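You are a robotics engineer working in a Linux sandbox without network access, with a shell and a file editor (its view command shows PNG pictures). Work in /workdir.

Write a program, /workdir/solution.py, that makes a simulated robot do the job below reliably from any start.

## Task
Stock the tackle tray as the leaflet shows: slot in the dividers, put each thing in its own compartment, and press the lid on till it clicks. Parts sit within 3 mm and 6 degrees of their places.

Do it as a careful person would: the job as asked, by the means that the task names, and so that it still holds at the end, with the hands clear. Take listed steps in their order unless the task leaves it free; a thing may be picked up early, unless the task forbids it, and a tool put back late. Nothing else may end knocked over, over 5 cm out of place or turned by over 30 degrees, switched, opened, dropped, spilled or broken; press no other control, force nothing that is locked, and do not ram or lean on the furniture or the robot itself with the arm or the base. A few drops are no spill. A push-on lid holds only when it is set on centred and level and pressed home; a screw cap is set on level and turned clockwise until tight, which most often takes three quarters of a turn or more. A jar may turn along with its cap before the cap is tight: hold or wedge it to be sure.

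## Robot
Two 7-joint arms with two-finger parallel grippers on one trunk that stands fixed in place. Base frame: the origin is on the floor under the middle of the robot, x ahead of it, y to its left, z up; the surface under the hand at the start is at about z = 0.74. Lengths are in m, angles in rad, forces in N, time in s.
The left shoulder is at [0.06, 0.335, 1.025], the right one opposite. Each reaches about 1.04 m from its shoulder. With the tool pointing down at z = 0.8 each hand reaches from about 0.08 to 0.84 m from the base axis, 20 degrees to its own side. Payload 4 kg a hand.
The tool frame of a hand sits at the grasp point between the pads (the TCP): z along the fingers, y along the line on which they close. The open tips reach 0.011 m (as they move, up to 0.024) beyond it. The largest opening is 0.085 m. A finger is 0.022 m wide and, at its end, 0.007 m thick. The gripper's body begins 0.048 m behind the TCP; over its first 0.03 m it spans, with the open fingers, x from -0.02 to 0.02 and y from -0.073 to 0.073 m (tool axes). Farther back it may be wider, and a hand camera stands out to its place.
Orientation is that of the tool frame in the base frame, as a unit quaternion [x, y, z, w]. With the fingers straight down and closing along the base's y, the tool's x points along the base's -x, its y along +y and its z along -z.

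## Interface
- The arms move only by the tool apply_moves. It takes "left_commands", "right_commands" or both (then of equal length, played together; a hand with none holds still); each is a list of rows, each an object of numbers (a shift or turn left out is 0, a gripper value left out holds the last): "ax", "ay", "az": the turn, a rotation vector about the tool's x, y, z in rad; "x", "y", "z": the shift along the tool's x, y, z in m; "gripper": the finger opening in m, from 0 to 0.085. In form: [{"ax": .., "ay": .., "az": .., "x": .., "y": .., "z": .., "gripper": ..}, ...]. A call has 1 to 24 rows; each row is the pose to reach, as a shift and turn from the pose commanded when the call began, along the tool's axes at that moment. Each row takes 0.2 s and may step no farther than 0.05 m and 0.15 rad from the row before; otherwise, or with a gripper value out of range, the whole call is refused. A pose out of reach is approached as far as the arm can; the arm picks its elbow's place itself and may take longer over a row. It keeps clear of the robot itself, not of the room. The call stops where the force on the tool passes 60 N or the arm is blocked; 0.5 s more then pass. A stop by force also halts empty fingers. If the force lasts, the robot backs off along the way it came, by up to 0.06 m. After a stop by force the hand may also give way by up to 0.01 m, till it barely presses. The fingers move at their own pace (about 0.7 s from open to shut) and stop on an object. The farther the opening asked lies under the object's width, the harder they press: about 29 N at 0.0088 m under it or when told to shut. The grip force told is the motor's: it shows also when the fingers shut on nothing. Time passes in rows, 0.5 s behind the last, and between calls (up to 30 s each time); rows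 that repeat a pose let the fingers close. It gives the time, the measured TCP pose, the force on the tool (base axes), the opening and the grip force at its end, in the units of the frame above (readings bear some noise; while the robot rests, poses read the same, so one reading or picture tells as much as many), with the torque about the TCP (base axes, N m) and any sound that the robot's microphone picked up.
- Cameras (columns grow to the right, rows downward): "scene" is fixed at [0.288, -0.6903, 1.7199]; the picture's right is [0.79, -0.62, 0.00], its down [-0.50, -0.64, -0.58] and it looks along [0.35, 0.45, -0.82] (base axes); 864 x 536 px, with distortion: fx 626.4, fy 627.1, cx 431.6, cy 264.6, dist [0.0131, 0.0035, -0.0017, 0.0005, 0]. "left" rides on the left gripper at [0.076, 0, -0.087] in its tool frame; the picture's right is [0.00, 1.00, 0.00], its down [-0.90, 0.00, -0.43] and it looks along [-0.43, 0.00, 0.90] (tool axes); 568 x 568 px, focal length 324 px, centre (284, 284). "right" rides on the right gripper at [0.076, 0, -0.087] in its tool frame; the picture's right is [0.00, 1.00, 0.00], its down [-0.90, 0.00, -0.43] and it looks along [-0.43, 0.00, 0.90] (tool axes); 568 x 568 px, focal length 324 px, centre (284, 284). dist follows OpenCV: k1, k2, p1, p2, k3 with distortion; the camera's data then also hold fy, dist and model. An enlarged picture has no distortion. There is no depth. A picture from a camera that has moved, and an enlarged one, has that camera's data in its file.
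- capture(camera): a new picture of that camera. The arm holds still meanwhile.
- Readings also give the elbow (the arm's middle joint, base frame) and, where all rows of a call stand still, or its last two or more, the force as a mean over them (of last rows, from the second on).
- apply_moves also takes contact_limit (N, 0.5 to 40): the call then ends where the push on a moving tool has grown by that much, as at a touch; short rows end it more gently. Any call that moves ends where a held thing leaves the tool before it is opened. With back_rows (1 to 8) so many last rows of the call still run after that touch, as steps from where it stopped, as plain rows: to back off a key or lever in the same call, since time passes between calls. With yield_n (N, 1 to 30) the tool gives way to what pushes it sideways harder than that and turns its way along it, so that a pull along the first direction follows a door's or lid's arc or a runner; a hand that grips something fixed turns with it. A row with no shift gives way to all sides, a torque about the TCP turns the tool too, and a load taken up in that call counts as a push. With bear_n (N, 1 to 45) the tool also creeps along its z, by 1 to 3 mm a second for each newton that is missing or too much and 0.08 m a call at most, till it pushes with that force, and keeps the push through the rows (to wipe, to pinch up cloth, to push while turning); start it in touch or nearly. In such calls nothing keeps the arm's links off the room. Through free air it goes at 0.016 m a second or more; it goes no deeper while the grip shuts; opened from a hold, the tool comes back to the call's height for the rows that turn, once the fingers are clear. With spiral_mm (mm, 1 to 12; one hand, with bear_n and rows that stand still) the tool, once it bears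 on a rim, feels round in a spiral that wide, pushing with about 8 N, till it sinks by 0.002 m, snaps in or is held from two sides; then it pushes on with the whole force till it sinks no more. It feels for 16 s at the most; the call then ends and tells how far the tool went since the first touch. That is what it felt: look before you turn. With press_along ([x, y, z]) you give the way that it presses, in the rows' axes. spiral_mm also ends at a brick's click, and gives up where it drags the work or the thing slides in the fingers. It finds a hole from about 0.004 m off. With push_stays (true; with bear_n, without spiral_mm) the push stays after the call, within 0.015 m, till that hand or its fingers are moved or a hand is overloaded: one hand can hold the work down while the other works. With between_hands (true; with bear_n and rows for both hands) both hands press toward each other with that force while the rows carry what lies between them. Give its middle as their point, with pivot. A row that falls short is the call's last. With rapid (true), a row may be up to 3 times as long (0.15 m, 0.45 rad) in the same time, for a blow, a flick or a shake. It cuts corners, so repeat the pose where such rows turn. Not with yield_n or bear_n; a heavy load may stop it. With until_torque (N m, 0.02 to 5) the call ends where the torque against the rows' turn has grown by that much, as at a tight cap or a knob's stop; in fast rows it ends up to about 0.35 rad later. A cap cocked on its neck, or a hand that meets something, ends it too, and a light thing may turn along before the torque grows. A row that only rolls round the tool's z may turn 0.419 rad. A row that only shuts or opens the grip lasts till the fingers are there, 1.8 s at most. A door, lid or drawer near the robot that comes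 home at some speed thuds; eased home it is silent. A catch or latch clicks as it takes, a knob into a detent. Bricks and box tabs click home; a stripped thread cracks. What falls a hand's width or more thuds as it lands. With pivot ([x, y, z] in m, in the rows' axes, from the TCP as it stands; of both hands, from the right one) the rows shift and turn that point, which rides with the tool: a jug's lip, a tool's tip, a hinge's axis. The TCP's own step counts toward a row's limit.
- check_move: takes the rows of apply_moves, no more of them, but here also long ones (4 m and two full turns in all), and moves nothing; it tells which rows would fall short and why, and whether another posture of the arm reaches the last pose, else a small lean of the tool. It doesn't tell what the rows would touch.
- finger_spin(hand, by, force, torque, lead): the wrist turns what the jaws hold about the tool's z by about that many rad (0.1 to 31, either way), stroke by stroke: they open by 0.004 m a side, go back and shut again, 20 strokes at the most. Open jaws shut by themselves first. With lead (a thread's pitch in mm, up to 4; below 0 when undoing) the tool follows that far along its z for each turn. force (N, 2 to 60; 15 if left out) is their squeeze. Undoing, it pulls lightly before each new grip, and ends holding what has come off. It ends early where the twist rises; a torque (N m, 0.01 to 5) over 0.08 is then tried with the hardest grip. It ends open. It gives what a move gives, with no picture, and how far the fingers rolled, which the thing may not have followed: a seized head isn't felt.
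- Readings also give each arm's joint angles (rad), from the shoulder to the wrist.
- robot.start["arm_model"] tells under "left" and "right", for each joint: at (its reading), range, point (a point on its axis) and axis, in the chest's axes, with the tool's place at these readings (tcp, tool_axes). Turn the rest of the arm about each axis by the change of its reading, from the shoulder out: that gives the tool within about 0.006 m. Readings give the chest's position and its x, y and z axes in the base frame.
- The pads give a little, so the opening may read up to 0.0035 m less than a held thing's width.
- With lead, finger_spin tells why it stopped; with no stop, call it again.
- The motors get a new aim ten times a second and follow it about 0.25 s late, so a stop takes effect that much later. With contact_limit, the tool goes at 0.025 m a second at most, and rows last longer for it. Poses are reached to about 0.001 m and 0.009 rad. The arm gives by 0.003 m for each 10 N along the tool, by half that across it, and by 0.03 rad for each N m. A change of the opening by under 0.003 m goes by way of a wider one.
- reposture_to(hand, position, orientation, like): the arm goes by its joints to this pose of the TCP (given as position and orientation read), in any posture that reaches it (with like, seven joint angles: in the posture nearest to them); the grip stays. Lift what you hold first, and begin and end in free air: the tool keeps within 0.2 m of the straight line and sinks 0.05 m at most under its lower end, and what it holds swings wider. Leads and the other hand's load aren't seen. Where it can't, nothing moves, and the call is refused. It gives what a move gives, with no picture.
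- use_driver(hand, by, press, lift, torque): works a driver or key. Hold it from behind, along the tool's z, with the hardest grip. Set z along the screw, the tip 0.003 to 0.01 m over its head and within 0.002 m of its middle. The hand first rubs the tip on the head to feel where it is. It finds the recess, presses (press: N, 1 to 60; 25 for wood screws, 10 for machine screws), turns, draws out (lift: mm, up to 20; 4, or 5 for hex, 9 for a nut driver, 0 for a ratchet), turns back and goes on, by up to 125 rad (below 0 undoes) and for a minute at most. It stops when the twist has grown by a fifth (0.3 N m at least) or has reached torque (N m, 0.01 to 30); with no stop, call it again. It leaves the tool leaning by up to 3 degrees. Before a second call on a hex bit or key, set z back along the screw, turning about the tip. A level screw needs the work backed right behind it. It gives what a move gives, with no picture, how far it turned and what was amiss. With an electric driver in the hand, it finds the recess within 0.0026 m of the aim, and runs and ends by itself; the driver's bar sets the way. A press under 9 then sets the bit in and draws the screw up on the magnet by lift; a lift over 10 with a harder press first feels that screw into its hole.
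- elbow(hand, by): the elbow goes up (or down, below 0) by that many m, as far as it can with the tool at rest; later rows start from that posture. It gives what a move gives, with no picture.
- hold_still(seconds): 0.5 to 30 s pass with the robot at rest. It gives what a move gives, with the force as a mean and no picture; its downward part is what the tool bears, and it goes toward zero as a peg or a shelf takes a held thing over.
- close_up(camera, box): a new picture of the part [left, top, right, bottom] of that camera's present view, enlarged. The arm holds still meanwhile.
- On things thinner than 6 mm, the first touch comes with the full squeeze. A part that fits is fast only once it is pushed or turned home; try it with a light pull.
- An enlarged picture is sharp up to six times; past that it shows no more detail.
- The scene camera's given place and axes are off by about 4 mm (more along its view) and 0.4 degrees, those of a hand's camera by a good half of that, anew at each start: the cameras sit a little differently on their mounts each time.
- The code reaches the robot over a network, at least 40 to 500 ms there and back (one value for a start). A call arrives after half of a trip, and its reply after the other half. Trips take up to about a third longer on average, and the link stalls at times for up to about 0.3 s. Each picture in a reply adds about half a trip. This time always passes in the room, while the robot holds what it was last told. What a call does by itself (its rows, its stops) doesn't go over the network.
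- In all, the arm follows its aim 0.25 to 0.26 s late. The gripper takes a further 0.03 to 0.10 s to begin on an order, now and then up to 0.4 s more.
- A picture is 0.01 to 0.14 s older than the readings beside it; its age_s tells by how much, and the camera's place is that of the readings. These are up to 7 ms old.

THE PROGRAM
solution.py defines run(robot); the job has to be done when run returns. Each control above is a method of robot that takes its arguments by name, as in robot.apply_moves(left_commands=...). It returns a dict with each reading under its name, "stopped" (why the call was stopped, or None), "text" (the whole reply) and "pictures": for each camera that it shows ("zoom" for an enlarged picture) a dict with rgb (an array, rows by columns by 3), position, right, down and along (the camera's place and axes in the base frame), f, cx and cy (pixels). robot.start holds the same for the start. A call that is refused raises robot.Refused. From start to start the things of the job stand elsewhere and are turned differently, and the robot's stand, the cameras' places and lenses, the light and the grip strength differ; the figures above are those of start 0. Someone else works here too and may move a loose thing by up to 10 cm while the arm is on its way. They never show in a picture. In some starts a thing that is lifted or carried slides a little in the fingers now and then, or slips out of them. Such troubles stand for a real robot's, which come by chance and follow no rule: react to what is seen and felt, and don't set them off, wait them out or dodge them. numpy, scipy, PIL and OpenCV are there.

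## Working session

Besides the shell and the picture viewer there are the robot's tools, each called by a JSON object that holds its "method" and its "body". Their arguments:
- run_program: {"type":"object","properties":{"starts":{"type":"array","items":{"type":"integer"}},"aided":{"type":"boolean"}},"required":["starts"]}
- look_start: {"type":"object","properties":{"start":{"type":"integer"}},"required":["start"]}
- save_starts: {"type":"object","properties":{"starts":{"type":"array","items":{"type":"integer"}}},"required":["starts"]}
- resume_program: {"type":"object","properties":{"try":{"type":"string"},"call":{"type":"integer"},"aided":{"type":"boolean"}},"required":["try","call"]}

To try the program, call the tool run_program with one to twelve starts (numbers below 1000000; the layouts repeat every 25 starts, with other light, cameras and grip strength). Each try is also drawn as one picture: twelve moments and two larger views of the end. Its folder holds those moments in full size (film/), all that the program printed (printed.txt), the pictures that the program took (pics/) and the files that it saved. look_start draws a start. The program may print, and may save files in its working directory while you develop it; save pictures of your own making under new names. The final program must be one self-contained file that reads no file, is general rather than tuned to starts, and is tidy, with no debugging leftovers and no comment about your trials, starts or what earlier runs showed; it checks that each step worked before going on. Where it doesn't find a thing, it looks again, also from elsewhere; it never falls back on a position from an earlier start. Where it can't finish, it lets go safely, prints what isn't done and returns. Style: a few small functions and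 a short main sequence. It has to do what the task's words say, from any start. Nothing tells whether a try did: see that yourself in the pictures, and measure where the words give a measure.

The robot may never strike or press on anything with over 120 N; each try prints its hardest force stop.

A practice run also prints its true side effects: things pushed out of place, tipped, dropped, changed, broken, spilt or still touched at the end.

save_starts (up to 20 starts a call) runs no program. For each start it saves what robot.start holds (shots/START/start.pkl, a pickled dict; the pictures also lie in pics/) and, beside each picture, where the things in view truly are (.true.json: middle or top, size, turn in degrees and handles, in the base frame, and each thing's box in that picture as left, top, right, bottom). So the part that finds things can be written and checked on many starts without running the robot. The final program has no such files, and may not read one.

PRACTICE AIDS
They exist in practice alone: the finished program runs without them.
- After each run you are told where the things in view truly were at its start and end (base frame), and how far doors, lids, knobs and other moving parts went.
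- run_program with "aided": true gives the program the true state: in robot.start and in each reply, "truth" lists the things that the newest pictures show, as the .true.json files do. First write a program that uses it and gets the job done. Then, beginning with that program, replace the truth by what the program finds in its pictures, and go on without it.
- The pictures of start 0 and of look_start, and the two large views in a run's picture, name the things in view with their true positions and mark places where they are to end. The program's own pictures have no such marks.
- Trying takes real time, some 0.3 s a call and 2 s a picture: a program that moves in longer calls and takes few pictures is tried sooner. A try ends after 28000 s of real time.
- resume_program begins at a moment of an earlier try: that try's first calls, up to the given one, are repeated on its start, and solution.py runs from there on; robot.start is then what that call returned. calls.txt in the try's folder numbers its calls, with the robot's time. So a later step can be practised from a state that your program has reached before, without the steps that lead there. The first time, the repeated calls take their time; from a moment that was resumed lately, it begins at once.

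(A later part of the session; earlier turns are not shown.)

```bash
cd /workdir && cat src/d_shape.py src/e_find.py
```

```text
# ---------------------------------------------------------------- what things look like

# A paint's direction in the plane of log(red/green) and log(blue/green), its spread (degrees) and least strength.
HUES = {"red": (-5, 14, 0.45), "pink": (34, 23, 0.3), "blue": (100, 62, 0.38), "yellow": (-84, 18, 0.45), "teal": (155, 20, 0.3),
        "green": (-138, 24, 0.48), "orange": (-38, 17, 0.75), "mat": (-148, 40, 0.12), "wood": (-42, 25, 0.25)}


def soft(value):
    return np.clip(0.5 + value, 0, 1).astype(np.float32)


def morph(image, operation, size):
    size = int(size) // 2 * 2 + 1
    return cv2.morphologyEx(image, operation, cv2.getStructuringElement(cv2.MORPH_ELLIPSE, (size, size)))


def paint_map(rgb, paint, scale):
    """How much each pixel looks like the paint, from 0 to 1; scale is in pixels per mm."""
    logs = np.log(cv2.GaussianBlur(rgb, (0, 0), max(0.6, 0.25 * scale)) + 6)
    light, chroma = logs.max(2), logs[..., 0] - logs[..., 1] + 1j * (logs[..., 2] - logs[..., 1])
    if paint in HUES:
        hue, spread, least = HUES[paint]
        chroma = chroma * np.exp(-1j * np.radians(hue))
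        likeness = soft(3 * (chroma.real / least - 1)) * soft((spread - abs(np.angle(chroma, deg=True))) / 6)
        return morph(likeness, cv2.MORPH_CLOSE, 3 * scale)
    if paint == "spot":
        return soft(morph(light, cv2.MORPH_BLACKHAT, 5 * scale) - 0.6)
    if paint == "edges":
        return soft(5 * morph(light, cv2.MORPH_GRADIENT, 5 * scale) - 1)
    if paint == "brass":
        golden = np.maximum(-chroma.imag - 0.9 * abs(chroma.real), 0)
        return morph(soft(7 * morph(golden, cv2.MORPH_TOPHAT, 3 * scale) - 1), cv2.MORPH_DILATE, 3 * scale)
    grey = soft((0.16 - abs(chroma - 0.02 - 0.02j)) / 0.12)
    light = light - np.median(light)
    if paint == "lead":
        return 0.6 * grey + 0.4 * soft(-2.5 * light - 0.6)
    return np.maximum(grey * soft(2 * light + 1), soft(3 * (logs.min(2) - np.median(logs.max(2))) - 0.5))


def lathe(profile, sides=24):
    """Corners of a body turned about z, from its profile of (z, radius) in mm."""
    angles = np.arange(sides) * 2 * np.pi / sides
    return 1e-3 * np.array([(r * np.cos(a), r * np.sin(a), z) for z, r in profile for a in angles])


def ball(radius):
    return lathe([(radius * np.cos(a), radius * np.sin(a)) for a in np.linspace(0.15, np.pi - 0.15, 11)])


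def skin(corners, count):
    """Samples of a convex body's surface: rows of point and normal, the normal as long as the sample's area."""
    middle, half = (corners.max(0) + corners.min(0)) / 2, np.ptp(corners, axis=0) / 2
    z, angle = np.linspace(1, -1, 2 * count + 1)[1::2], 2.39996 * np.arange(count)
    rays = half * np.c_[np.sqrt(1 - z * z) * np.cos(angle), np.sqrt(1 - z * z) * np.sin(angle), z]
    planes = ConvexHull(corners - middle).equations
    nearness = rays @ planes[:, :3].T / -planes[:, 3]
    normals, reach = planes[nearness.argmax(1), :3], 1 / nearness.max(1, keepdims=True)
    areas = 4 * np.pi / count * half.prod() * reach ** 2 / (rays * normals).sum(1, keepdims=True)
    return np.c_[middle + rays * reach, normals * areas]


@dataclass
class Shape:
    """A thing in its own frame, as it is to lie in the tray: z up, and x along it toward its head."""
    hull: np.ndarray
    patches: list                 # (paint, surface samples, weight); paint None is the thing's own colour
    grip: np.ndarray              # where the fingers take it
    depth: float                  # how far their tips go past that point
    width: float                  # across the fingers
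    opening: float                # at which the fingers let it go without wedging in its lane
    steady: bool                  # whether it rights itself from a slight tilt
    round: bool = True


def lure(profile, thickness, spot, eye, bill, grip, depth, opening):
    """A lure on its flank, with a white belly and bill toward y, and a dark spot and an eye on either side."""
    def pair(middle, radii):
        dome = skin(ball(1) * radii, 40)[:20] + 1e-3 * np.r_[middle, 0, 0, 0]
        return np.r_[dome, dome * [1, 1, -1, 1, 1, -1]]

    radius = max(ring[1] for ring in profile)
    hull = lathe(profile, 16)[:, ::-1] * [1, 1, thickness / 2 / radius]
    body = skin(hull, 600)
    belly = unit(body[:, 4:])[:, 0]
    plate = 1e-3 * np.array([(x, y + side, z * up) for x, y, z in bill for side in (-0.7, 0.7) for up in (-1, 1)])
    patches = [(None, body[belly < 0.7], 1), ("white", body[belly > 0.8], 1),
               ("white", skin(plate, 60), 2), ("edges", skin(ball(1.5) + plate[2:].mean(0), 20), 25),
               ("spot", np.r_[pair(*spot), pair(eye, (1.2, 1.2, 0.4))], 12), ("brass", pair(eye, (2.6, 2.6, 0.8)), 3)]
    return Shape(hull, patches, grip * X, depth, 2e-3 * radius, opening, steady=thickness < 1.5 * radius, round=False)


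def bobber():
    body, button = skin(ball(14.5), 500), skin(ball(3.3) + 0.0145 * Z, 120)
    patches = [(None, body[:250], 1), ("white", body[250:], 0.5), ("white", button[:45], 4)]
    return Shape(ball(14.5), patches, grip=0 * Z, depth=0.0063, width=0.029, opening=0.030, steady=False)


def sinker():
    hull = lathe([(-10, 8.5), (-8.7, 9.9), (-7, 10.4), (0, 9.2), (7, 7.2), (13.5, 3.3)])
    patches = [(None, skin(hull, 400), 1), ("brass", skin(ball(2) + 0.016 * Z, 40), 8)]
    return Shape(hull, patches, grip=-0.002 * Z, depth=0.007, width=0.0205, opening=0.025, steady=True)


def pot():
    cap, body = lathe([(4.2, 16.45), (10, 16.45), (10.8, 15.8)]), lathe([(-11, 15.3), (4.2, 15.8)])
    top, rest = skin(cap, 600), skin(body, 400)
    patches = [(None, top[unit(top[:, 3:])[:, 2] > -0.5], 1), ("white", rest[unit(rest[:, 3:])[:, 2] < 0.5], 0.5)]
    return Shape(np.r_[cap, body], patches, grip=0.008 * Z, depth=0.007, width=0.033, opening=0.037, steady=True)


def plate():
    """A divider that lies on its face."""
    hull = DIVIDER[:, [0, 2, 1]]
    return Shape(hull, [(None, skin(hull, 1200), 0.75)], grip=0 * Z, depth=0.001, width=0.0573, opening=0.0655, steady=False, round=False)


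MINNOW = lure([(-52, 1.6), (-38, 4.8), (-28, 6.5), (-18, 7.8), (-8, 8.8), (6, 9.5), (22, 9), (32, 7.9), (42, 5.6), (49, 1.8)],
              thickness=16.4, spot=[(14.3, -1.9, 7.9), (2.3, 1.2, 0.1)], eye=(40.3, -2.1, 6.2),
              bill=[(46.3, 3.5, 3.3), (55.3, 8, 5.2)], grip=0.004, depth=0.007, opening=0.023)
CRANKBAIT = lure([(-31.6, 2), (-18, 7.5), (-8, 10.8), (0, 12.5), (6, 13), (12, 12.3), (17, 10.5), (22, 7.3), (25.5, 2.5)],
                 thickness=18, spot=[(5.7, -2.7, 8.6), (1.4, 1.8, 0.1)], eye=(20.6, -2.4, 7.2),
                 bill=[(23.7, 4.7, 4), (33.2, 9.3, 7)], grip=0.0135, depth=0.0057, opening=0.028)
BOBBER, SINKER, POT, PLATE = bobber(), sinker(), pot(), plate()


class Evidence:
    """What one view says for and against poses of a shape near a point."""

    def __init__(self, view, shape, colour, point):
        self.shape, self.inverse, self.focal = shape, np.linalg.inv(view.pose), np.float32(view.focal)
        scale = 1e-3 * view.focal / np.linalg.norm(point - view.pose[:3, 3])
        length = int(1e3 * np.ptp(shape.hull, axis=0).max() * scale)
        side = length + int(70 * scale)
        corner = np.round(view.project(point) - side / 2)
        window = np.indices((side, side)).T + corner
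        rgb, free = sample(view.rgb, window), sample(view.free, window).astype(np.float32)
        self.centre, self.patches = (view.centre - corner).astype(np.float32), []
        for paint, samples, weight in shape.patches:
            likeness = paint_map(rgb, paint or colour, scale)
            likeness = (likeness - np.maximum(0.4, cv2.blur(likeness, (2 * length,) * 2))) * free
            self.patches.append((cv2.GaussianBlur(weight * likeness, (0, 0), 0.4 * scale), samples.astype(np.float32)))
        logs = cv2.GaussianBlur(np.log(rgb + 10), (0, 0), max(0.7, 0.4 * scale))
        slope = np.stack(np.gradient(logs, axis=(1, 0)), -1) * scale
        slope = np.take_along_axis(slope, (slope ** 2).sum(3, keepdims=True).argmax(2, keepdims=True), 2)[:, :, 0]
        self.slope = (slope / (np.linalg.norm(slope, axis=2, keepdims=True) + 0.15) * free[..., None]).astype(np.float32)

    def pixels(self, local, points):
        points = points.astype(np.float32) @ local[:, :3, :3].transpose(0, 2, 1) + local[:, None, :3, 3]
        return points[..., :2] * (self.focal / points[..., 2:]) + self.centre

    def agreement(self, poses):
        """For each pose, how well the paints and the outline agree with the view; each is about 1 at best."""
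        local = (self.inverse @ poses).astype(np.float32)
        eye = -unit((local[:, None, :3, 3] @ local[:, :3, :3])[:, 0])
        paint = sum((sample(likeness, self.pixels(local, samples[:, :3])) * np.maximum(eye @ samples[:, 3:].T, 0)).sum(1)
                    for likeness, samples in self.patches)
        hull = self.pixels(local, self.shape.hull)
        rim = np.take_along_axis(hull, (COMPASS @ hull.transpose(0, 2, 1)).argmax(2)[..., None], 1)
        sides = np.roll(rim, -1, 1) - rim
        edge = sum(abs((sample(self.slope, rim + k * sides)[..., ::-1] * sides) @ np.float32([1, -1])).sum(1) for k in (0.17, 0.5, 0.83))
        return paint / (0.45 * np.ptp(self.shape.hull, axis=0)[:2].prod()), edge / (2.2 * np.linalg.norm(sides, axis=2).sum(1))


COMPASS = np.float32([(np.cos(a), np.sin(a)) for a in np.arange(32) * np.pi / 16])
CHANCE = np.random.default_rng(0)


def jiggled(poses, spread, count):
    """So many random variations of each pose, most of them small."""
    steps = CHANCE.normal(size=(len(poses) * count, 6)) * CHANCE.random((len(poses) * count, 6)) ** 2 * spread
    return np.repeat(poses, count, 0) @ frame(steps[:, :3], turn(steps[:, 3:]))


def search(views, shape, colour, poses, spread, prior, rounds=30):
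    """Climb from the poses to the one that agrees best with the views; gives it and its agreement with each."""
    evidence = [Evidence(view, shape, colour, poses[:, :3, 3].mean(0)) for view in views]

    def merit(poses):
        return np.mean([sum(one.agreement(poses)) for one in evidence], axis=0) / 2 - prior(poses)

    values = merit(poses)
    for part in np.linspace(0, 1, rounds):
        keep = np.argsort(-values)[:int(40 * 0.06 ** part)]
        poses, values, count = poses[keep], values[keep], 240 // len(keep)
        tried = jiggled(poses, np.multiply(spread, 0.15 ** part), count)
        merits = merit(tried)
        best = merits.reshape(-1, count).argmax(1) + count * np.arange(len(keep))
        better = merits[best] > values
        poses[better], values[better] = tried[best[better]], merits[best[better]]
    pose = poses[values.argmax()]
    return pose, np.array([one.agreement(pose[None]) for one in evidence])[..., 0]


def foot(shape, poses):
    """The height of a shape's lowest point."""
    return poses[..., 2, 3] + (poses[..., 2, :3] @ shape.hull.T).min(-1)


def search_lying(views, shape, colour, point, ground=(TABLE, FLOOR), rounds=30):
    """The pose of a thing that lies near the point, any way up, on ground between two heights."""
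    count = 1200
    rolls = CHANCE.uniform(-np.pi, np.pi, (count, 1)) * (np.arange(count)[:, None] % 3 > 0)
    poses = frame(point + CHANCE.normal(size=(count, 3)) * 0.005, turn(CHANCE.uniform(-np.pi, np.pi, (count, 1)) * Z) @ turn(rolls * X))
    poses[:, 2, 3] += CHANCE.uniform(*ground, count) - foot(shape, poses)
    steadiness = 0.05 if shape.steady and np.ptp(ground) < 0.002 else 0.01

    def prior(poses):
        height, tilt = foot(shape, poses), np.arccos(np.clip(poses[:, 2, 2], -1, 1))
        afloat = abs(height - np.clip(height, ground[0] - 0.001, ground[1] + 0.001))
        return np.minimum(30 * afloat, 0.25) + steadiness * np.minimum(tilt / 0.12, 1)

    pose, agreement = search(views, shape, colour, poses, [0.005] * 3 + [0.6, 0.3, 0.3], prior, rounds)
    if shape.round or len(views) < 2:
        return pose, agreement
    # A lure has much the same outline when it is rolled over or turned end for end.
    turns = Rotation.from_euler("ZX", list(itertools.product((0, np.pi), np.arange(24) * np.pi / 12))).as_matrix()
    poses = np.r_[pose[None], jiggled(pose @ frame(axes=turns), [0.005, 0.001, 0.001, 0.2, 0.02, 0.02], 15)]
    return search(views, shape, colour, poses, [0.002] * 3 + [0.3, 0.05, 0.05], prior, 15)


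# ---------------------------------------------------------------- finding the tackle

# Spots to look at, from the tray's middle.
BESIDE_TRAY = [(-0.3, -0.02), (-0.2, 0.1), (-0.35, 0.26), (-0.2, 0.34), (0.02, 0.32), (0.08, 0.16)]
ELSEWHERE = [(0.14, 0.42), (-0.1, 0.5), (0, -0.06), (-0.18, -0.14)]


@dataclass(eq=False)
class Thing:
    name: str
    shape: Shape
    colour: str
    lane: int
    span: tuple                   # the slots between which its compartment lies
    pose: np.ndarray = None       # where it was last seen or put
    moves: int = 0
    corrections: int = 0
    doubted: bool = False         # whether the last look before gripping it missed it
    waits: bool = False           # whether it is left until its neighbours are out of the way
    done: bool = False

    @property
    def compartment(self):
        """The corners of its compartment, in the tray's frame."""
        ends = np.clip(SLOT * np.array(self.span) + (0.001, -0.001), WALL - TRAY_HALF[1], TRAY_HALF[1] - WALL)
        return box(((WALL - LANE) / 2, ends[0], FLOOR - RIM), ((LANE - WALL) / 2, ends[1], FLOOR - RIM)) + self.lane * LANE * X

    @property
    def place(self):
        """Its pose in the tray's frame: in the middle of its compartment, head to the left."""
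        return frame(self.compartment.mean(0) - self.shape.hull[:, 2].min() * Z, turn(np.pi / 2 * Z))

    @property
    def grip(self):
        """The point at which the fingers take it; a pot is taken by whichever end is up."""
        return placed(self.pose, self.shape.grip * (self.pose[2, 2] if self.shape is POT else 1))

    def houses(self, tray, pose):
        return (abs(between(tray, pose)[:2] - self.place[:2, 3]) < np.ptp(self.compartment, axis=0)[:2] / 2).all()

    def covers(self, point):
        if self.pose is None:
            return False
        rim = cv2.convexHull(np.float32(placed(self.pose, self.shape.hull)[:, :2]))
        return cv2.pointPolygonTest(rim, point[:2].tolist(), True) > -0.006

    def error(self, tray):
        """How far it is shifted and turned from its place."""
        shift, angle = between(tray @ self.place, self.pose).reshape(2, 3)
        return np.linalg.norm([shift * [1, 1, 0], swing(Z, self.pose[:3, 2]) if self.shape.round else angle], axis=1)


def leaflet():
    return [Thing("blue minnow", MINNOW, "blue", 1, (0, 3)), Thing("pink minnow", MINNOW, "pink", 1, (-3, 0)),
            Thing("red crankbait", CRANKBAIT, "red", 0, (1, 3)), Thing("yellow crankbait", CRANKBAIT, "yellow", 0, (-1, 1)),
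            Thing("green crankbait", CRANKBAIT, "green", 0, (-3, -1)),
            Thing("first bobber", BOBBER, "red", -1, (2, 3)), Thing("second bobber", BOBBER, "red", -1, (1, 2)),
            Thing("first sinker", SINKER, "lead", -1, (0, 1)), Thing("second sinker", SINKER, "lead", -1, (-1, 0)),
            Thing("split shot pot", POT, "lead", -1, (-2, -1)), Thing("swivel pot", POT, "blue", -1, (-3, -2))]


def bare_map(view, paint):
    """Where a view shows the bare mat, or the bare wood."""
    return paint_map(view.rgb, paint, 0) * (1 - np.max([paint_map(view.rgb, other, 1) for other in ("green", "yellow", "red")], axis=0))


def sightings(view, grid, where, shape, colour):
    """Likely poses of one kind of thing in a wide view, each with its agreement and how it stands out from the bench."""
    points, size, spots = grid.points(MAT + 0.008), 0.3 * shape.width / grid.cell, []
    for paint, most in ((colour, 6), ("white", 2))[:1 + (shape is POT or shape is BOBBER)]:      # these are white underneath
        likeness = sample(paint_map(view.rgb, paint, 1), view.project(points))
        response = (cv2.GaussianBlur(likeness, (0, 0), size) - cv2.GaussianBlur(likeness, (0, 0), 2.5 * size)) * view.shows(points)
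        peaks = np.argwhere(where & (response > 0.12) & (response == ndimage.maximum_filter(response, int(0.03 / grid.cell))))
        spots += sorted(map(tuple, peaks), key=lambda peak: -response[peak])[:most]
    bare = np.maximum(bare_map(view, "mat"), bare_map(view, "wood"))
    for pose, agreement in (search_lying([view], shape, colour, points[spot], rounds=12) for spot in spots):
        rim, inward = outline(view, pose, shape.hull)
        outside, inside = (sample(bare, view.project(placed(pose, rim)) + step * inward).mean() for step in (-5, 4))
        yield pose, agreement.mean(), outside - inside


class Tackle:
    """The things to be stocked, and a map of the bench round them."""

    def __init__(self, bench):
        self.bench, self.things, self.mistaken = bench, leaflet(), []
        self.origin = bench.tray[:3, 3] * [1, 1, 0]
        self.grid = Grid(self.origin + 0.1 * Y, np.array([0.36, 0.56]))
        self.mat, self.wood = np.zeros((2, *self.grid.shape), np.uint8)     # where they were seen bare
        self.ground = self.clutter = None

    def chart(self):
        """Look the bench over, if that has not been done yet."""
        if self.ground is None:
            self.survey(BESIDE_TRAY, tray_too=False)

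    def survey(self, spots, least=0.4, tray_too=True):
        """Look at spots of the bench for the things whose whereabouts are unknown."""
        views = []
        for x, y in spots:
            arm, point = self.bench.left if y > 0.02 else self.bench.right, self.origin + (x, y, MAT)
            self.bench.make_way(arm, point)
            arm.face(point, 0.32, slant=-0.2)
            views.append(arm.snap())
        self.map_ground(views)
        extent = morph(self.mat, cv2.MORPH_DILATE, 100) | morph(self.wood, cv2.MORPH_DILATE, 50)
        tray = self.grid.fill(np.zeros_like(extent), placed(self.bench.tray, 1.15 * TRAY_RIM), 1)
        self.assign(views, [extent > tray] + [tray > 0] * tray_too, least)
        self.clutter[morph(self.heights(self.things), cv2.MORPH_DILATE, 25) > 0] = 0

    def seek(self, thing):
        """Look for a thing round where it was last, then all over the bench."""
        last, thing.pose = thing.pose, None
        if last is not None:
            self.mistaken.append((thing.shape, last))
            self.survey([last[:2, 3] - self.origin[:2]], least=0.55)
        if thing.pose is None:
            self.survey(CHANCE.normal(BESIDE_TRAY + ELSEWHERE, 0.02))

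    def map_ground(self, views):
        """Chart the table, the mat, the rack and the leaflet; whatever else hides wood or mat is clutter."""
        grid = self.grid
        for view, (paint, bare, z) in itertools.product(views, (("mat", self.mat, MAT), ("wood", self.wood, TABLE))):
            seen = (sample(bare_map(view, paint), view.project(grid.points(z))) > 0.5) & view.shows(grid.points(z))
            bare |= morph(seen.astype(np.uint8), cv2.MORPH_OPEN, 15)
        points, pieces = grid.points(TABLE), ndimage.label(self.mat)[0]
        self.ground = grid.fill(np.float32(points[..., 2]), points[pieces == np.bincount(pieces[pieces > 0]).argmax()], MAT)
        self.clutter = morph(1 - np.where(self.ground > (TABLE + MAT) / 2, self.mat, self.wood), cv2.MORPH_OPEN, 7)
        for pose in self.bench.rack:
            grid.fill(self.ground, placed(pose, HOLDER), MAT + 0.012)
        large = points[morph(self.clutter, cv2.MORPH_OPEN, 70) > 0] - self.origin
        behind = large[(large[:, 0] > 0.125) & (large[:, 0] < 0.26) & (abs(large[:, 1] - 0.22) < 0.12)]
        foot_x = behind[:, 0].min(initial=0.26)
        left_y = behind[behind[:, 0] < foot_x + 0.05, 1].max(initial=0.1) + 0.005
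        for step in range(8):     # the leaflet leans back
            grid.fill(self.ground, self.origin + box((foot_x + 0.012 * step, -0.3, 0), (0.36, left_y, 0)), RIM + 0.033 * step)
        print('  leaflet',foot_x,left_y,[v.n for v in views])

    def heights(self, things):
        heights = np.zeros(self.grid.shape, np.float32)
        for corners in (placed(thing.pose, thing.shape.hull) for thing in things if thing.pose is not None):
            self.grid.fill(heights, corners, corners[:, 2].max())
        return heights

    def assign(self, views, regions, least):
        """Give each lost thing the best sighting that no other thing accounts for."""
        leads = [(self.merit(thing, *sighting), sighting[0], thing)
                 for thing, view, region in itertools.product(self.things, views, regions) if thing.pose is None
                 for sighting in sightings(view, self.grid, region, thing.shape, thing.colour)]
        for merit, pose, thing in sorted(leads, key=lambda lead: -lead[0]):
            if merit > least and thing.pose is None and not any(other.covers(pose[:3, 3]) for other in self.things):
                thing.pose = pose
                print('  sighted',thing.name,round(merit,2),show(pose))

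    def merit(self, thing, pose, agreement, contrast):
        """How much a sighting counts. A large thing goes before a small one that fits a part of it."""
        refuted = sum(shape is thing.shape and apart(pose, old)[0] < 0.02 for shape, old in self.mistaken)
        contrast = 0.3 if self.bench.in_tray(pose) else contrast
        return agreement + 0.4 * (contrast - 0.5) + 4 * (thing.shape.width - 0.025) - 0.08 * refuted

    def ground_under(self, thing):
        """The lowest and the highest ground on which the thing may be lying."""
        if self.bench.in_tray(thing.pose):
            return FLOOR, FLOOR
        points = np.r_[thing.shape.hull, skin(thing.shape.hull, 50)[:, :3]]
        heights = self.grid.read(self.ground, placed(thing.pose, points + 0.006 * unit(points)))
        return min(heights.min(), MAT), min(heights.max(), MAT + 0.012)

    def inspect(self, thing):
        """Measure a thing's pose in two close views; tells whether it is there."""
        point, views = thing.pose[:3, 3], []
        arm, inside = self.bench.arm_for(point), self.bench.in_tray(thing.pose)
        twists = np.array([1.57, -1.57]) - bearing(point - arm.shoulder) if inside else np.array([1.9, -1.9])
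        for twist in sorted(twists, key=lambda twist: -twist * arm.roll(arm.aim)):
            arm.face(point, 0.19, twist, -0.27 if inside else -0.35)
            views.append(arm.snap(point, np.ptp(thing.shape.hull, axis=0).max() + 0.08))
        pose, agreement = search_lying(views, thing.shape, thing.colour, point, self.ground_under(thing))
        if agreement.mean() < 0.75 and thing.colour != "lead":       # it may have come to rest on top of something
            perched = search_lying(views, thing.shape, thing.colour, point, (MAT, RIM))
            if perched[1].mean() > agreement.mean() + 0.1:
                pose, agreement = perched
        print('  inspect',arm.side,[v.n for v in views],show(pose),'tilt',round(tilt(pose)),'moved',(pose-thing.pose)[:3,3]*1e3,agreement.ravel());note('inspect',thing.name,views,pose)
        if agreement.mean() < 0.52 or agreement[:, 1].mean() < 0.66:
            return False
        thing.pose = pose
        if inside:
            self.bench.tray = self.bench.refit_tray(*views)
            for twin in self.things:
                if twin.shape is thing.shape and twin.colour == thing.colour and not twin.done and twin.houses(self.bench.tray, pose):
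                    thing.span, twin.span = twin.span, thing.span
        return True
```

```bash
cd /workdir && cat src/f_move.py
```

```text
# ---------------------------------------------------------------- moving the tackle

LANE_GAP = 0.028                  # the widest opening at which the fingers go freely into a lane
ALLEY = TRAY_HALF + 0.028         # how far from the tray's middle things are carried round it


class Relief:
    """Heights of all that a hand has to clear when it moves one thing."""

    def __init__(self, tackle, thing):
        tray, self.grid = tackle.bench.tray, tackle.grid
        ground = self.grid.fill(tackle.ground.copy(), placed(tray, TRAY_RIM), RIM)
        for other in tackle.things:
            if other is thing or other.houses(tray, thing.pose):
                self.grid.fill(ground, placed(tray, other.compartment), FLOOR)
        for ribs in placed(tray, RIBS):
            self.grid.fill(ground, ribs, RIM)
        self.solid = np.maximum(ground, tackle.heights(set(tackle.things) - {thing}))
        self.roomy = morph(np.maximum(self.solid, tackle.clutter * np.float32(MAT + 0.012)), cv2.MORPH_DILATE, 11)

    def overlap(self, poses, gap):
        """How far the hand would have to rise to clear what is solid, and to have room to spare."""
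        boxes = np.array(hand_boxes(gap))
        middles, backs = (boxes[:, None] + boxes[:, :, None]) / 2, np.linspace(boxes[2:4, ::2], boxes[2:4, 1::2], 7)
        points = np.unique(np.r_[middles.reshape(-1, 3), backs.reshape(-1, 3)].round(4), axis=0)
        points = points @ poses[:, :3, :3].transpose(0, 2, 1) + poses[:, None, :3, 3]
        return [np.maximum((self.grid.read(heights, points) - points[..., 2]).max(1) + 0.0012, 0) for heights in (self.solid, self.roomy)]

    def distances(self):
        """From either shoulder to each cell."""
        return np.array([np.linalg.norm((self.grid.points(0) - shoulder)[..., :2], axis=2) for shoulder in SHOULDER.values()])

    def way_out(self, thing):
        """The short, unobstructed way along the ground that gives a thing the most room, within reach."""
        corners = placed(thing.pose, thing.shape.hull)
        free = self.roomy < corners[:, 2].min() + 0.006
        room = self.grid.cell * (np.minimum(ndimage.distance_transform_edt(free), 30) - 5 * ndimage.distance_transform_edt(~free))
        merit = room - 2 * np.maximum(self.distances().min(0) - 0.8, 0)
        return max(np.pad(0.025 * COMPASS, ((0, 0), (0, 1))),
                   key=lambda way: sum(self.grid.read(merit, corners + part * way).sum() for part in (0.3, 0.6, 1)))

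    def free_spot(self):
        """A point of the mat with room round it, in reach of both arms."""
        points = self.grid.points(MAT)
        room = ndimage.distance_transform_edt(abs(self.roomy - MAT) < 0.001) * self.grid.cell
        stretch = self.distances().max(0)
        merit = np.minimum(room, 0.07) - 0.02 * stretch - 2 * np.maximum(stretch - 0.68, 0)
        return points[np.unravel_index(merit.argmax(), merit.shape)]


@dataclass
class Move:
    cost: float
    arm: Arm
    gap: float
    pick: np.ndarray
    put: np.ndarray


def attitudes(heading):
    """Tool axes for headings all round, with every lean across and along the fingers."""
    angles = itertools.product(heading + np.arange(24) * np.pi / 12, np.linspace(-0.45, 0.45, 19), np.linspace(-1, 1, 21))
    return Rotation.from_euler("ZXY", list(angles)).as_matrix() @ attitude(0)


def awkwardness(arm, poses):
    return 2 * poses[:, 2, 0] ** 2 + 5 * poses[:, 2, 1] ** 2 + 20 * np.maximum(arm.stretch(poses) - 0.7, 0)


def grasps(arm, relief, shape, point, axes, gap):
    """The tool poses that can straddle a shape's grip point, raised clear of what lies around, and their costs."""
    poses = pinch(point + shape.depth * axes[:, :, 2], axes, shape.width)
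    poses = poses[arm.serves(poses)]
    lift, roomy = np.maximum(relief.overlap(poses, gap), relief.overlap(poses, shape.width))
    poses[:, 2, 3] += lift
    loss = (lift[:, None] * abs(poses[:, 2, :3]) / [0.01, 0.003, shape.depth]).max(1)      # of the pads' hold on the point
    costs = 5 * loss ** 2 + np.minimum(roomy - lift, 0.015) / 0.006 + awkwardness(arm, poses) + 0.02 * arm.roll(poses) ** 2
    return poses[loss < 0.9], costs[loss < 0.9]


def picks(bench, arm, relief, thing):
    """The ways for an arm to take a thing: tool poses, costs and openings, cheapest first."""
    shape, point, found = thing.shape, thing.grip, []
    axis, gaps = thing.pose[:3, 2 if shape.round else 0], shape.width + np.array([0.004, 0.008, 0.014] + [0.026, 0.044] * (not shape.round))
    if bench.in_tray(thing.pose):
        aside = between(bench.tray, frame(point))[0]
        point = point + np.clip(LANE * round(aside / LANE) - aside, -0.002, 0.002) * bench.tray[:3, 0]
        gaps[0] = min(gaps[0], max(LANE_GAP, shape.opening - 0.002))
    axes = attitudes(bearing(axis if abs(axis[2]) < 0.998 else bench.tray[:, 0]))
    body = (placed(thing.pose, skin(shape.hull, 150)[:, :3]) - point) @ axes
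    breadth = 2 * (abs(body[..., 1]) * (abs(body[..., 0]) < 0.012)).max(1)       # of what comes between the fingers
    for gap in gaps:
        square = (abs(axes[:, :, 1] @ axis) < 0.07) | (breadth < gap - 0.005) & (not shape.round)
        poses, costs = grasps(arm, relief, shape, point, axes[square], gap)
        costs += 0.008 / max(gap - shape.width, 0.004) + 35 * (gap - shape.width) + 12 * abs(poses[:, :3, 1] @ axis)
        costs += 0.3 * min(thing.moves, 3) * CHANCE.random(len(costs))
        found.append((poses, costs, np.full(len(costs), gap)))
    poses, costs, gaps = map(np.concatenate, zip(*found))
    best = np.argsort(costs)[:1500]
    return poses[best], costs[best], gaps[best]


def moves_into_tray(arm, relief, thing, place, poses, costs, gaps):
    """The best ways to lay the thing straight into its place, the fingers closing across the lane."""
    holds = np.linalg.inv(thing.pose) @ poses
    for side in (1, -1):
        spin = wrap(side * np.pi / 2 - bearing(holds[:, :, 1]))
        puts = place @ frame(axes=turn(spin[:, None] * Z)) @ holds
        fits = arm.serves(puts) & (relief.overlap(puts, min(thing.shape.width, 0.024))[0] < 0.003)
        total = costs + 10 * awkwardness(arm, puts) + 0.5 * (puts[:, 1, 0] * arm.shoulder[1] < 0)
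        total = np.where(fits & (thing.shape.round | (abs(spin) < 0.07)), total, np.inf)
        best = total.argmin()
        yield Move(total[best], arm, gaps[best], poses[best], puts[best])


def moves_onto_mat(arm, relief, thing, spot, poses, costs, gaps):
    """The best way to lay the thing on the free spot, as near to right way up as one move can bring it."""
    shape = thing.shape
    point = spot + (shape.grip[2] - shape.hull[:, 2].min()) * Z
    puts, put_costs = grasps(arm, relief, shape, point, attitudes(0), shape.width + 0.006)
    length = np.ptp(shape.hull[:, 0])
    beds = point + np.linspace(-0.6, 0.6, 7)[:, None, None] * length * unit(np.cross(Z, puts[:, :3, 1]))
    put_costs += 4 * (abs(relief.grid.read(relief.roomy, beds) - MAT) > 0.001).sum(0)
    held = np.linalg.inv(poses) @ thing.pose
    ahead, aside, up = (held[:, :3, k] @ puts[:, 2, :3].T for k in range(3))
    if shape.round:
        amiss = 15 * np.arctan2(np.hypot(ahead, aside), up)
    else:
        pitch = np.arctan2(abs(ahead), np.hypot(aside, up))
        amiss = 15 * np.arctan2(abs(aside), up) + 300 * length * pitch + 1 - held[:, :3, 0] @ puts[:, 1, :3].T
    total = costs[:, None] + put_costs + amiss + 2 * thing.moves + 3
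    if total.size:
        pick, put = np.unravel_index(total.argmin(), total.shape)
        rise = max(MAT - foot(shape, puts[put] @ held[pick]), -0.003)
        yield Move(total.min(), arm, gaps[pick], poses[pick], shifted(puts[put], rise * Z))


def moves_for(bench, relief, thing, spot=None):
    for arm in (bench.left, bench.right):
        ways = picks(bench, arm, relief, thing)
        if len(ways[0]):
            yield from moves_into_tray(arm, relief, thing, bench.tray @ thing.place, *ways)
            if spot is not None:
                yield from moves_onto_mat(arm, relief, thing, spot, *ways)


def plan(tackle, thing):
    """The cheapest move that brings the thing into its place or nearer to that, if there is any."""
    bench, relief = tackle.bench, Relief(tackle, thing)
    spot = relief.free_spot()
    handy = replace(thing, pose=frame(spot - thing.shape.hull[:, 2].min() * Z, thing.place[:3, :3]))
    onward = min([30] + [move.cost for move in moves_for(bench, relief, handy)])       # saved by going straight in
    moves = [replace(move, cost=move.cost - onward * bench.in_tray(move.put)) for move in moves_for(bench, relief, thing, spot)]
    print('  plan',[(m.arm.side[0],round(float(m.cost),1)) for m in moves],'spot',spot,round(onward,1))
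    return min((move for move in moves if move.cost < np.inf), key=lambda move: move.cost, default=None)


def track(views, thing, expected, leeway):
    """The thing's pose near the expected one, and how well it agrees with the views."""
    def prior(poses):
        steps = np.linalg.inv(expected) @ poses
        steps = np.c_[steps[:, :3, 3], Rotation.from_matrix(steps[:, :3, :3]).as_rotvec()] / leeway
        return 0.03 * np.log1p(steps ** 2).sum(1)

    poses = np.r_[expected[None], jiggled(expected[None], 2 * np.array(leeway), 300)]
    pose, agreement = search(views, thing.shape, thing.colour, poses, leeway, prior, 20)
    print('  track',[v.n for v in views],between(expected,pose)*[1e3,1e3,1e3,57.3,57.3,57.3],agreement.ravel());note('track',thing.name,views,pose)
    return pose, agreement.mean()


def pick_up(bench, thing, move):
    """Take the thing, after a last look from just above it; gives its pose in the tool's frame."""
    arm, inside = move.arm, bench.in_tray(thing.pose)
    bench.make_way(arm, thing.pose[:3, 3])
    hover = nudged(move.pick, [0, 0, -0.045 if inside else -0.03, 0, 0, 0])
    arm.travel(hover, gap=move.gap)
    arm.home_in(hover)
    if not inside:
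        pose, agreement = track([arm.snap()], thing, thing.pose, [0.002] * 3 + [0.03] * 3)
        if (agreement < 0.35 or apart(pose, thing.pose)[0] > 0.004) and not thing.doubted:
            thing.doubted = True
            raise Trouble(f"the {thing.name} has moved")
    thing.doubted = False
    arm.take(move.pick, thing.shape.width)
    print('  took',round(arm.gap*1e3,1),between(move.pick,arm.pose)*1e3,arm.force)
    return centred(np.linalg.inv(arm.pose) @ thing.pose)


def centred(held):
    """The pads draw what they hold to the middle between them."""
    return shifted(held, -held[1, 3] * Y)


def aim_at_place(bench, thing, move, held):
    """Measure how the thing sits in the fingers; gives the tool pose that lays it in its place."""
    arm = move.arm
    views = bench.two_views(arm, (arm.pose @ held)[:3, 3], 0.15)
    pose, _ = track(views, thing, arm.pose @ held, [0.003] * 3 + [0.06] * 3)
    held, place = centred(np.linalg.inv(arm.pose) @ pose), bench.tray @ thing.place
    laid = move.put @ held
    amiss = swing(laid[:3, 2], Z) if thing.shape.round else turn_of(place @ np.linalg.inv(laid))
    put = move.put @ frame(axes=turn(np.clip(amiss @ move.put[:3, :3], [-0.02, -0.2, -0.1], [0.02, 0.2, 0.1])))
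    put = shifted(put, (place - put @ held)[:3, 3])
    if thing.shape is POT:        # the fingers cannot follow it down, so it drops the last bit
        put[2, 3] = RIM + tip_length(arm.gap) - 0.004
    return put


def bring_round(bench, arm, thing, goal):
    """Carry a thing round the tray and in by its own lane, not over the other compartments."""
    start, (x, y) = arm.aim, between(bench.tray, arm.aim)[:2]
    if thing.lane < 0:
        corners = [(-ALLEY[0], ALLEY[1])] * int(x > -ALLEY[0] and y > TRAY_HALF[1]) + [(-ALLEY[0], thing.place[1, 3])]
    else:
        corners = [(-ALLEY[0], ALLEY[1])] * int(x < 0 and y < TRAY_HALF[1]) + [(thing.place[0, 3], ALLEY[1])]
    if bench.in_tray(start) or x > -TRAY_HALF[0] and y < TRAY_HALF[1]:
        return arm.travel(goal)
    points = np.r_[start[None, :3, 3], placed(bench.tray, np.pad(corners, ((0, 0), (0, 1)))), goal[None, :3, 3]] * [1, 1, 0]
    run = np.r_[0, np.cumsum(np.linalg.norm(np.diff(points, axis=0), axis=1))]
    angles = arm.angles(start) + np.outer(np.minimum(run / run[-2], 1), arm.angles(goal) - arm.angles(start))
    route = [frame(point + (TRAVEL - 0.015) * Z, attitude(angle[0], angle[1:])) for point, angle in zip(points, angles)]
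    arm.move(*map(arm.eased, route), goal)


def lay_in_tray(bench, thing, move, held):
    arm = move.arm
    bring_round(bench, arm, thing, shifted(move.put, 0.052 * Z))
    for _ in range(3):
        put = aim_at_place(bench, thing, move, held)
        arm.move(shifted(put, 0.045 * Z), pace=0.005)
        arm.home_in(shifted(put, 0.045 * Z), 0.0005)
        if arm.lower(put, -0.004) < 0.006:
            arm.home_in(shifted(put, 0.004 * Z))
            arm.lower(put, 0.002)
        print('  laid',(arm.pose-put)[:3,3]*1e3,arm.force,round(arm.gap*1e3,1),extra(arm))
        if (arm.pose - put)[2, 3] < 0.006:
            thing.pose = bench.tray @ thing.place
            return arm.release(thing.shape.opening)
        arm.move(shifted(arm.aim, (put[2, 3] + 0.052 - arm.aim[2, 3]) * Z), pace=0.008)
    raise Trouble(f"the {thing.name} does not go down into its compartment")


def lay_on_mat(bench, thing, move, held):
    arm = move.arm
    bench.make_way(arm, move.put[:3, 3])
    arm.travel(shifted(move.put, 0.02 * Z))
    if arm.lower(move.put, 0.008) > 0.01:
        raise Trouble("something lies in the way on the mat")
    print('  staged',(arm.pose-move.put)[:3,3]*1e3,arm.force,round(arm.gap*1e3,1))
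    thing.pose = arm.pose @ held
    arm.release(thing.shape.width + 0.008)


def carry(bench, thing, move):
    held = pick_up(bench, thing, move)
    try:
        (lay_in_tray if bench.in_tray(move.put) else lay_on_mat)(bench, thing, move, held)
    except Slip:
        thing.pose = move.arm.pose @ held
        thing.pose[2, 3] = MAT + 0.01
        raise


def drag(tackle, thing, way, angle=0.0):
    """Press the finger tips on a thing's back and draw it that way along the ground, turning it by the angle."""
    shape, arm, relief, ways = thing.shape, tackle.bench.arm_for(thing.grip), Relief(tackle, thing), []
    top = np.r_[thing.grip[:2], placed(thing.pose, shape.hull)[:, 2].max()]
    way = way + (turn(angle * Z) - np.eye(3)) @ (top - thing.pose[:3, 3])
    axis = np.cross(Z, unit(way)) if shape.round else thing.pose[:3, 0]
    axes = attitudes(bearing(tackle.bench.tray[:, 0] if shape.round else axis))
    for gap, offset in [(share * shape.width, 0) for share in (0.7, 0.5, 0.3)] + [(0, offset) for offset in (0, 0.003, 0.006)]:
        lowest = -0.011 * np.clip(8 * axes[:, 2:, 0], -1, 1) * axes[:, :, 0]      # of a leaning finger's tip
        poses = pinch(top + offset * unit(way) - lowest, axes, gap)
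        poses = poses[arm.serves(poses) & (abs(poses[:, 2, 1]) < 0.25)]
        costs = 1000 * relief.overlap(poses, gap)[0] + 10 * awkwardness(arm, poses) + 3 * abs(poses[:, :3, 1] @ axis) + 100 * (offset - gap)
        ways += zip(costs + 0.02 * arm.roll(poses) ** 2, itertools.repeat(gap), poses)
    if not ways:
        raise Trouble(f"the {thing.name} is out of reach")
    cost, gap, pose = min(ways, key=lambda way: way[0])
    arm.travel(shifted(pose, 0.025 * Z), gap=gap)
    arm.home_in(shifted(pose, 0.025 * Z))
    arm.feel(shifted(pose, -0.012 * Z), limit=2, pace=0.002)
    print('  drag',arm.side,round(cost,1),gap,att(pose),way*1e3,round(np.degrees(angle),1),(arm.pose-pose)[:3,3]*1e3,arm.force)
    with suppress(Slip):          # the robot may take the thing for one that it holds
        if (arm.pose - pose)[2, 3] < 0.006:
            goal = shifted(spun(arm.pose, angle), way - 0.0005 * Z)
            arm.move(shifted(arm.pose, -0.0005 * Z), goal, pace=0.003)
            arm.home_in(goal)
            print('  dragged',(arm.pose-goal)[:3,3]*1e3,arm.force)
        arm.move(arm.eased(shifted(arm.aim, 0.04 * Z)), pace=0.008, rest=0)


def advance(tackle, thing, patience):
    """Look at a thing and make one move with it, unless it is in its place or a move costs more than the patience."""
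    bench = tackle.bench
    if thing.pose is None or not tackle.inspect(thing):
        return tackle.seek(thing)
    host = next((other for other in tackle.things if other.houses(bench.tray, thing.pose)), None)
    error, place = thing.error(bench.tray), bench.tray @ (host or thing).place
    if host is thing: print('  error',round(error[0]*1e3,1),round(np.degrees(error[1]),1),between(place,thing.pose)*[1e3,1e3,1e3,57.3,57.3,57.3])
    if host is thing and ((error < 0.85 * TOLERANCE).all() or thing.corrections > 4):
        thing.done = True
        return
    thing.corrections += host is thing
    move = plan(tackle, thing)
    thing.waits = not bench.in_tray(thing.pose) and (move.cost if move else np.inf) > patience
    if thing.waits:
        return
    thing.moves += 1
    lies_flat = host is thing and thing.pose[2, 2] > np.cos(0.85 * TOLERANCE[1]) and error[1] < np.pi / 2
    if move and (thing.shape is SINKER or not lies_flat):
        print('  move',move.arm.side,round(move.cost,1),round(move.gap,3),'pick',att(move.pick),'put',att(move.put))
        carry(bench, thing, move)
    elif host:
        askew = 0 if thing.shape.round else wrap(2 * (bearing(place[:, 0]) - bearing(thing.pose[:, 0]))) / 2
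        drag(tackle, thing, (place - thing.pose)[:3, 3] * [1, 1, 0], askew)
    else:
        drag(tackle, thing, Relief(tackle, thing).way_out(thing))


def stow(tackle, thing, patience):
    """Work on one thing until it is in its place or had better wait for more room."""
    thing.waits = False
    for spent in range(10):
        if thing.done or thing.waits:
            return
        print(thing.name,patience,spent,'t',round(max(tackle.bench.left.reply['t'],tackle.bench.right.reply['t'])),clock())
        tackle.bench.attempt(advance, tackle, thing, patience - 2 * spent, tries=1)


def stock(tackle):
    """Bring the things into their places, the easy ones first. After any mishap, look them all over again."""
    bench = tackle.bench
    if not bench.attempt(tackle.chart):
        return
    for _ in range(3):
        mishaps = bench.mishaps
        for thing in tackle.things:
            thing.done = False
        for patience, thing in itertools.product((12, 27, np.inf), reversed(tackle.things)):
            stow(tackle, thing, patience)
        if bench.mishaps == mishaps:
            return
```

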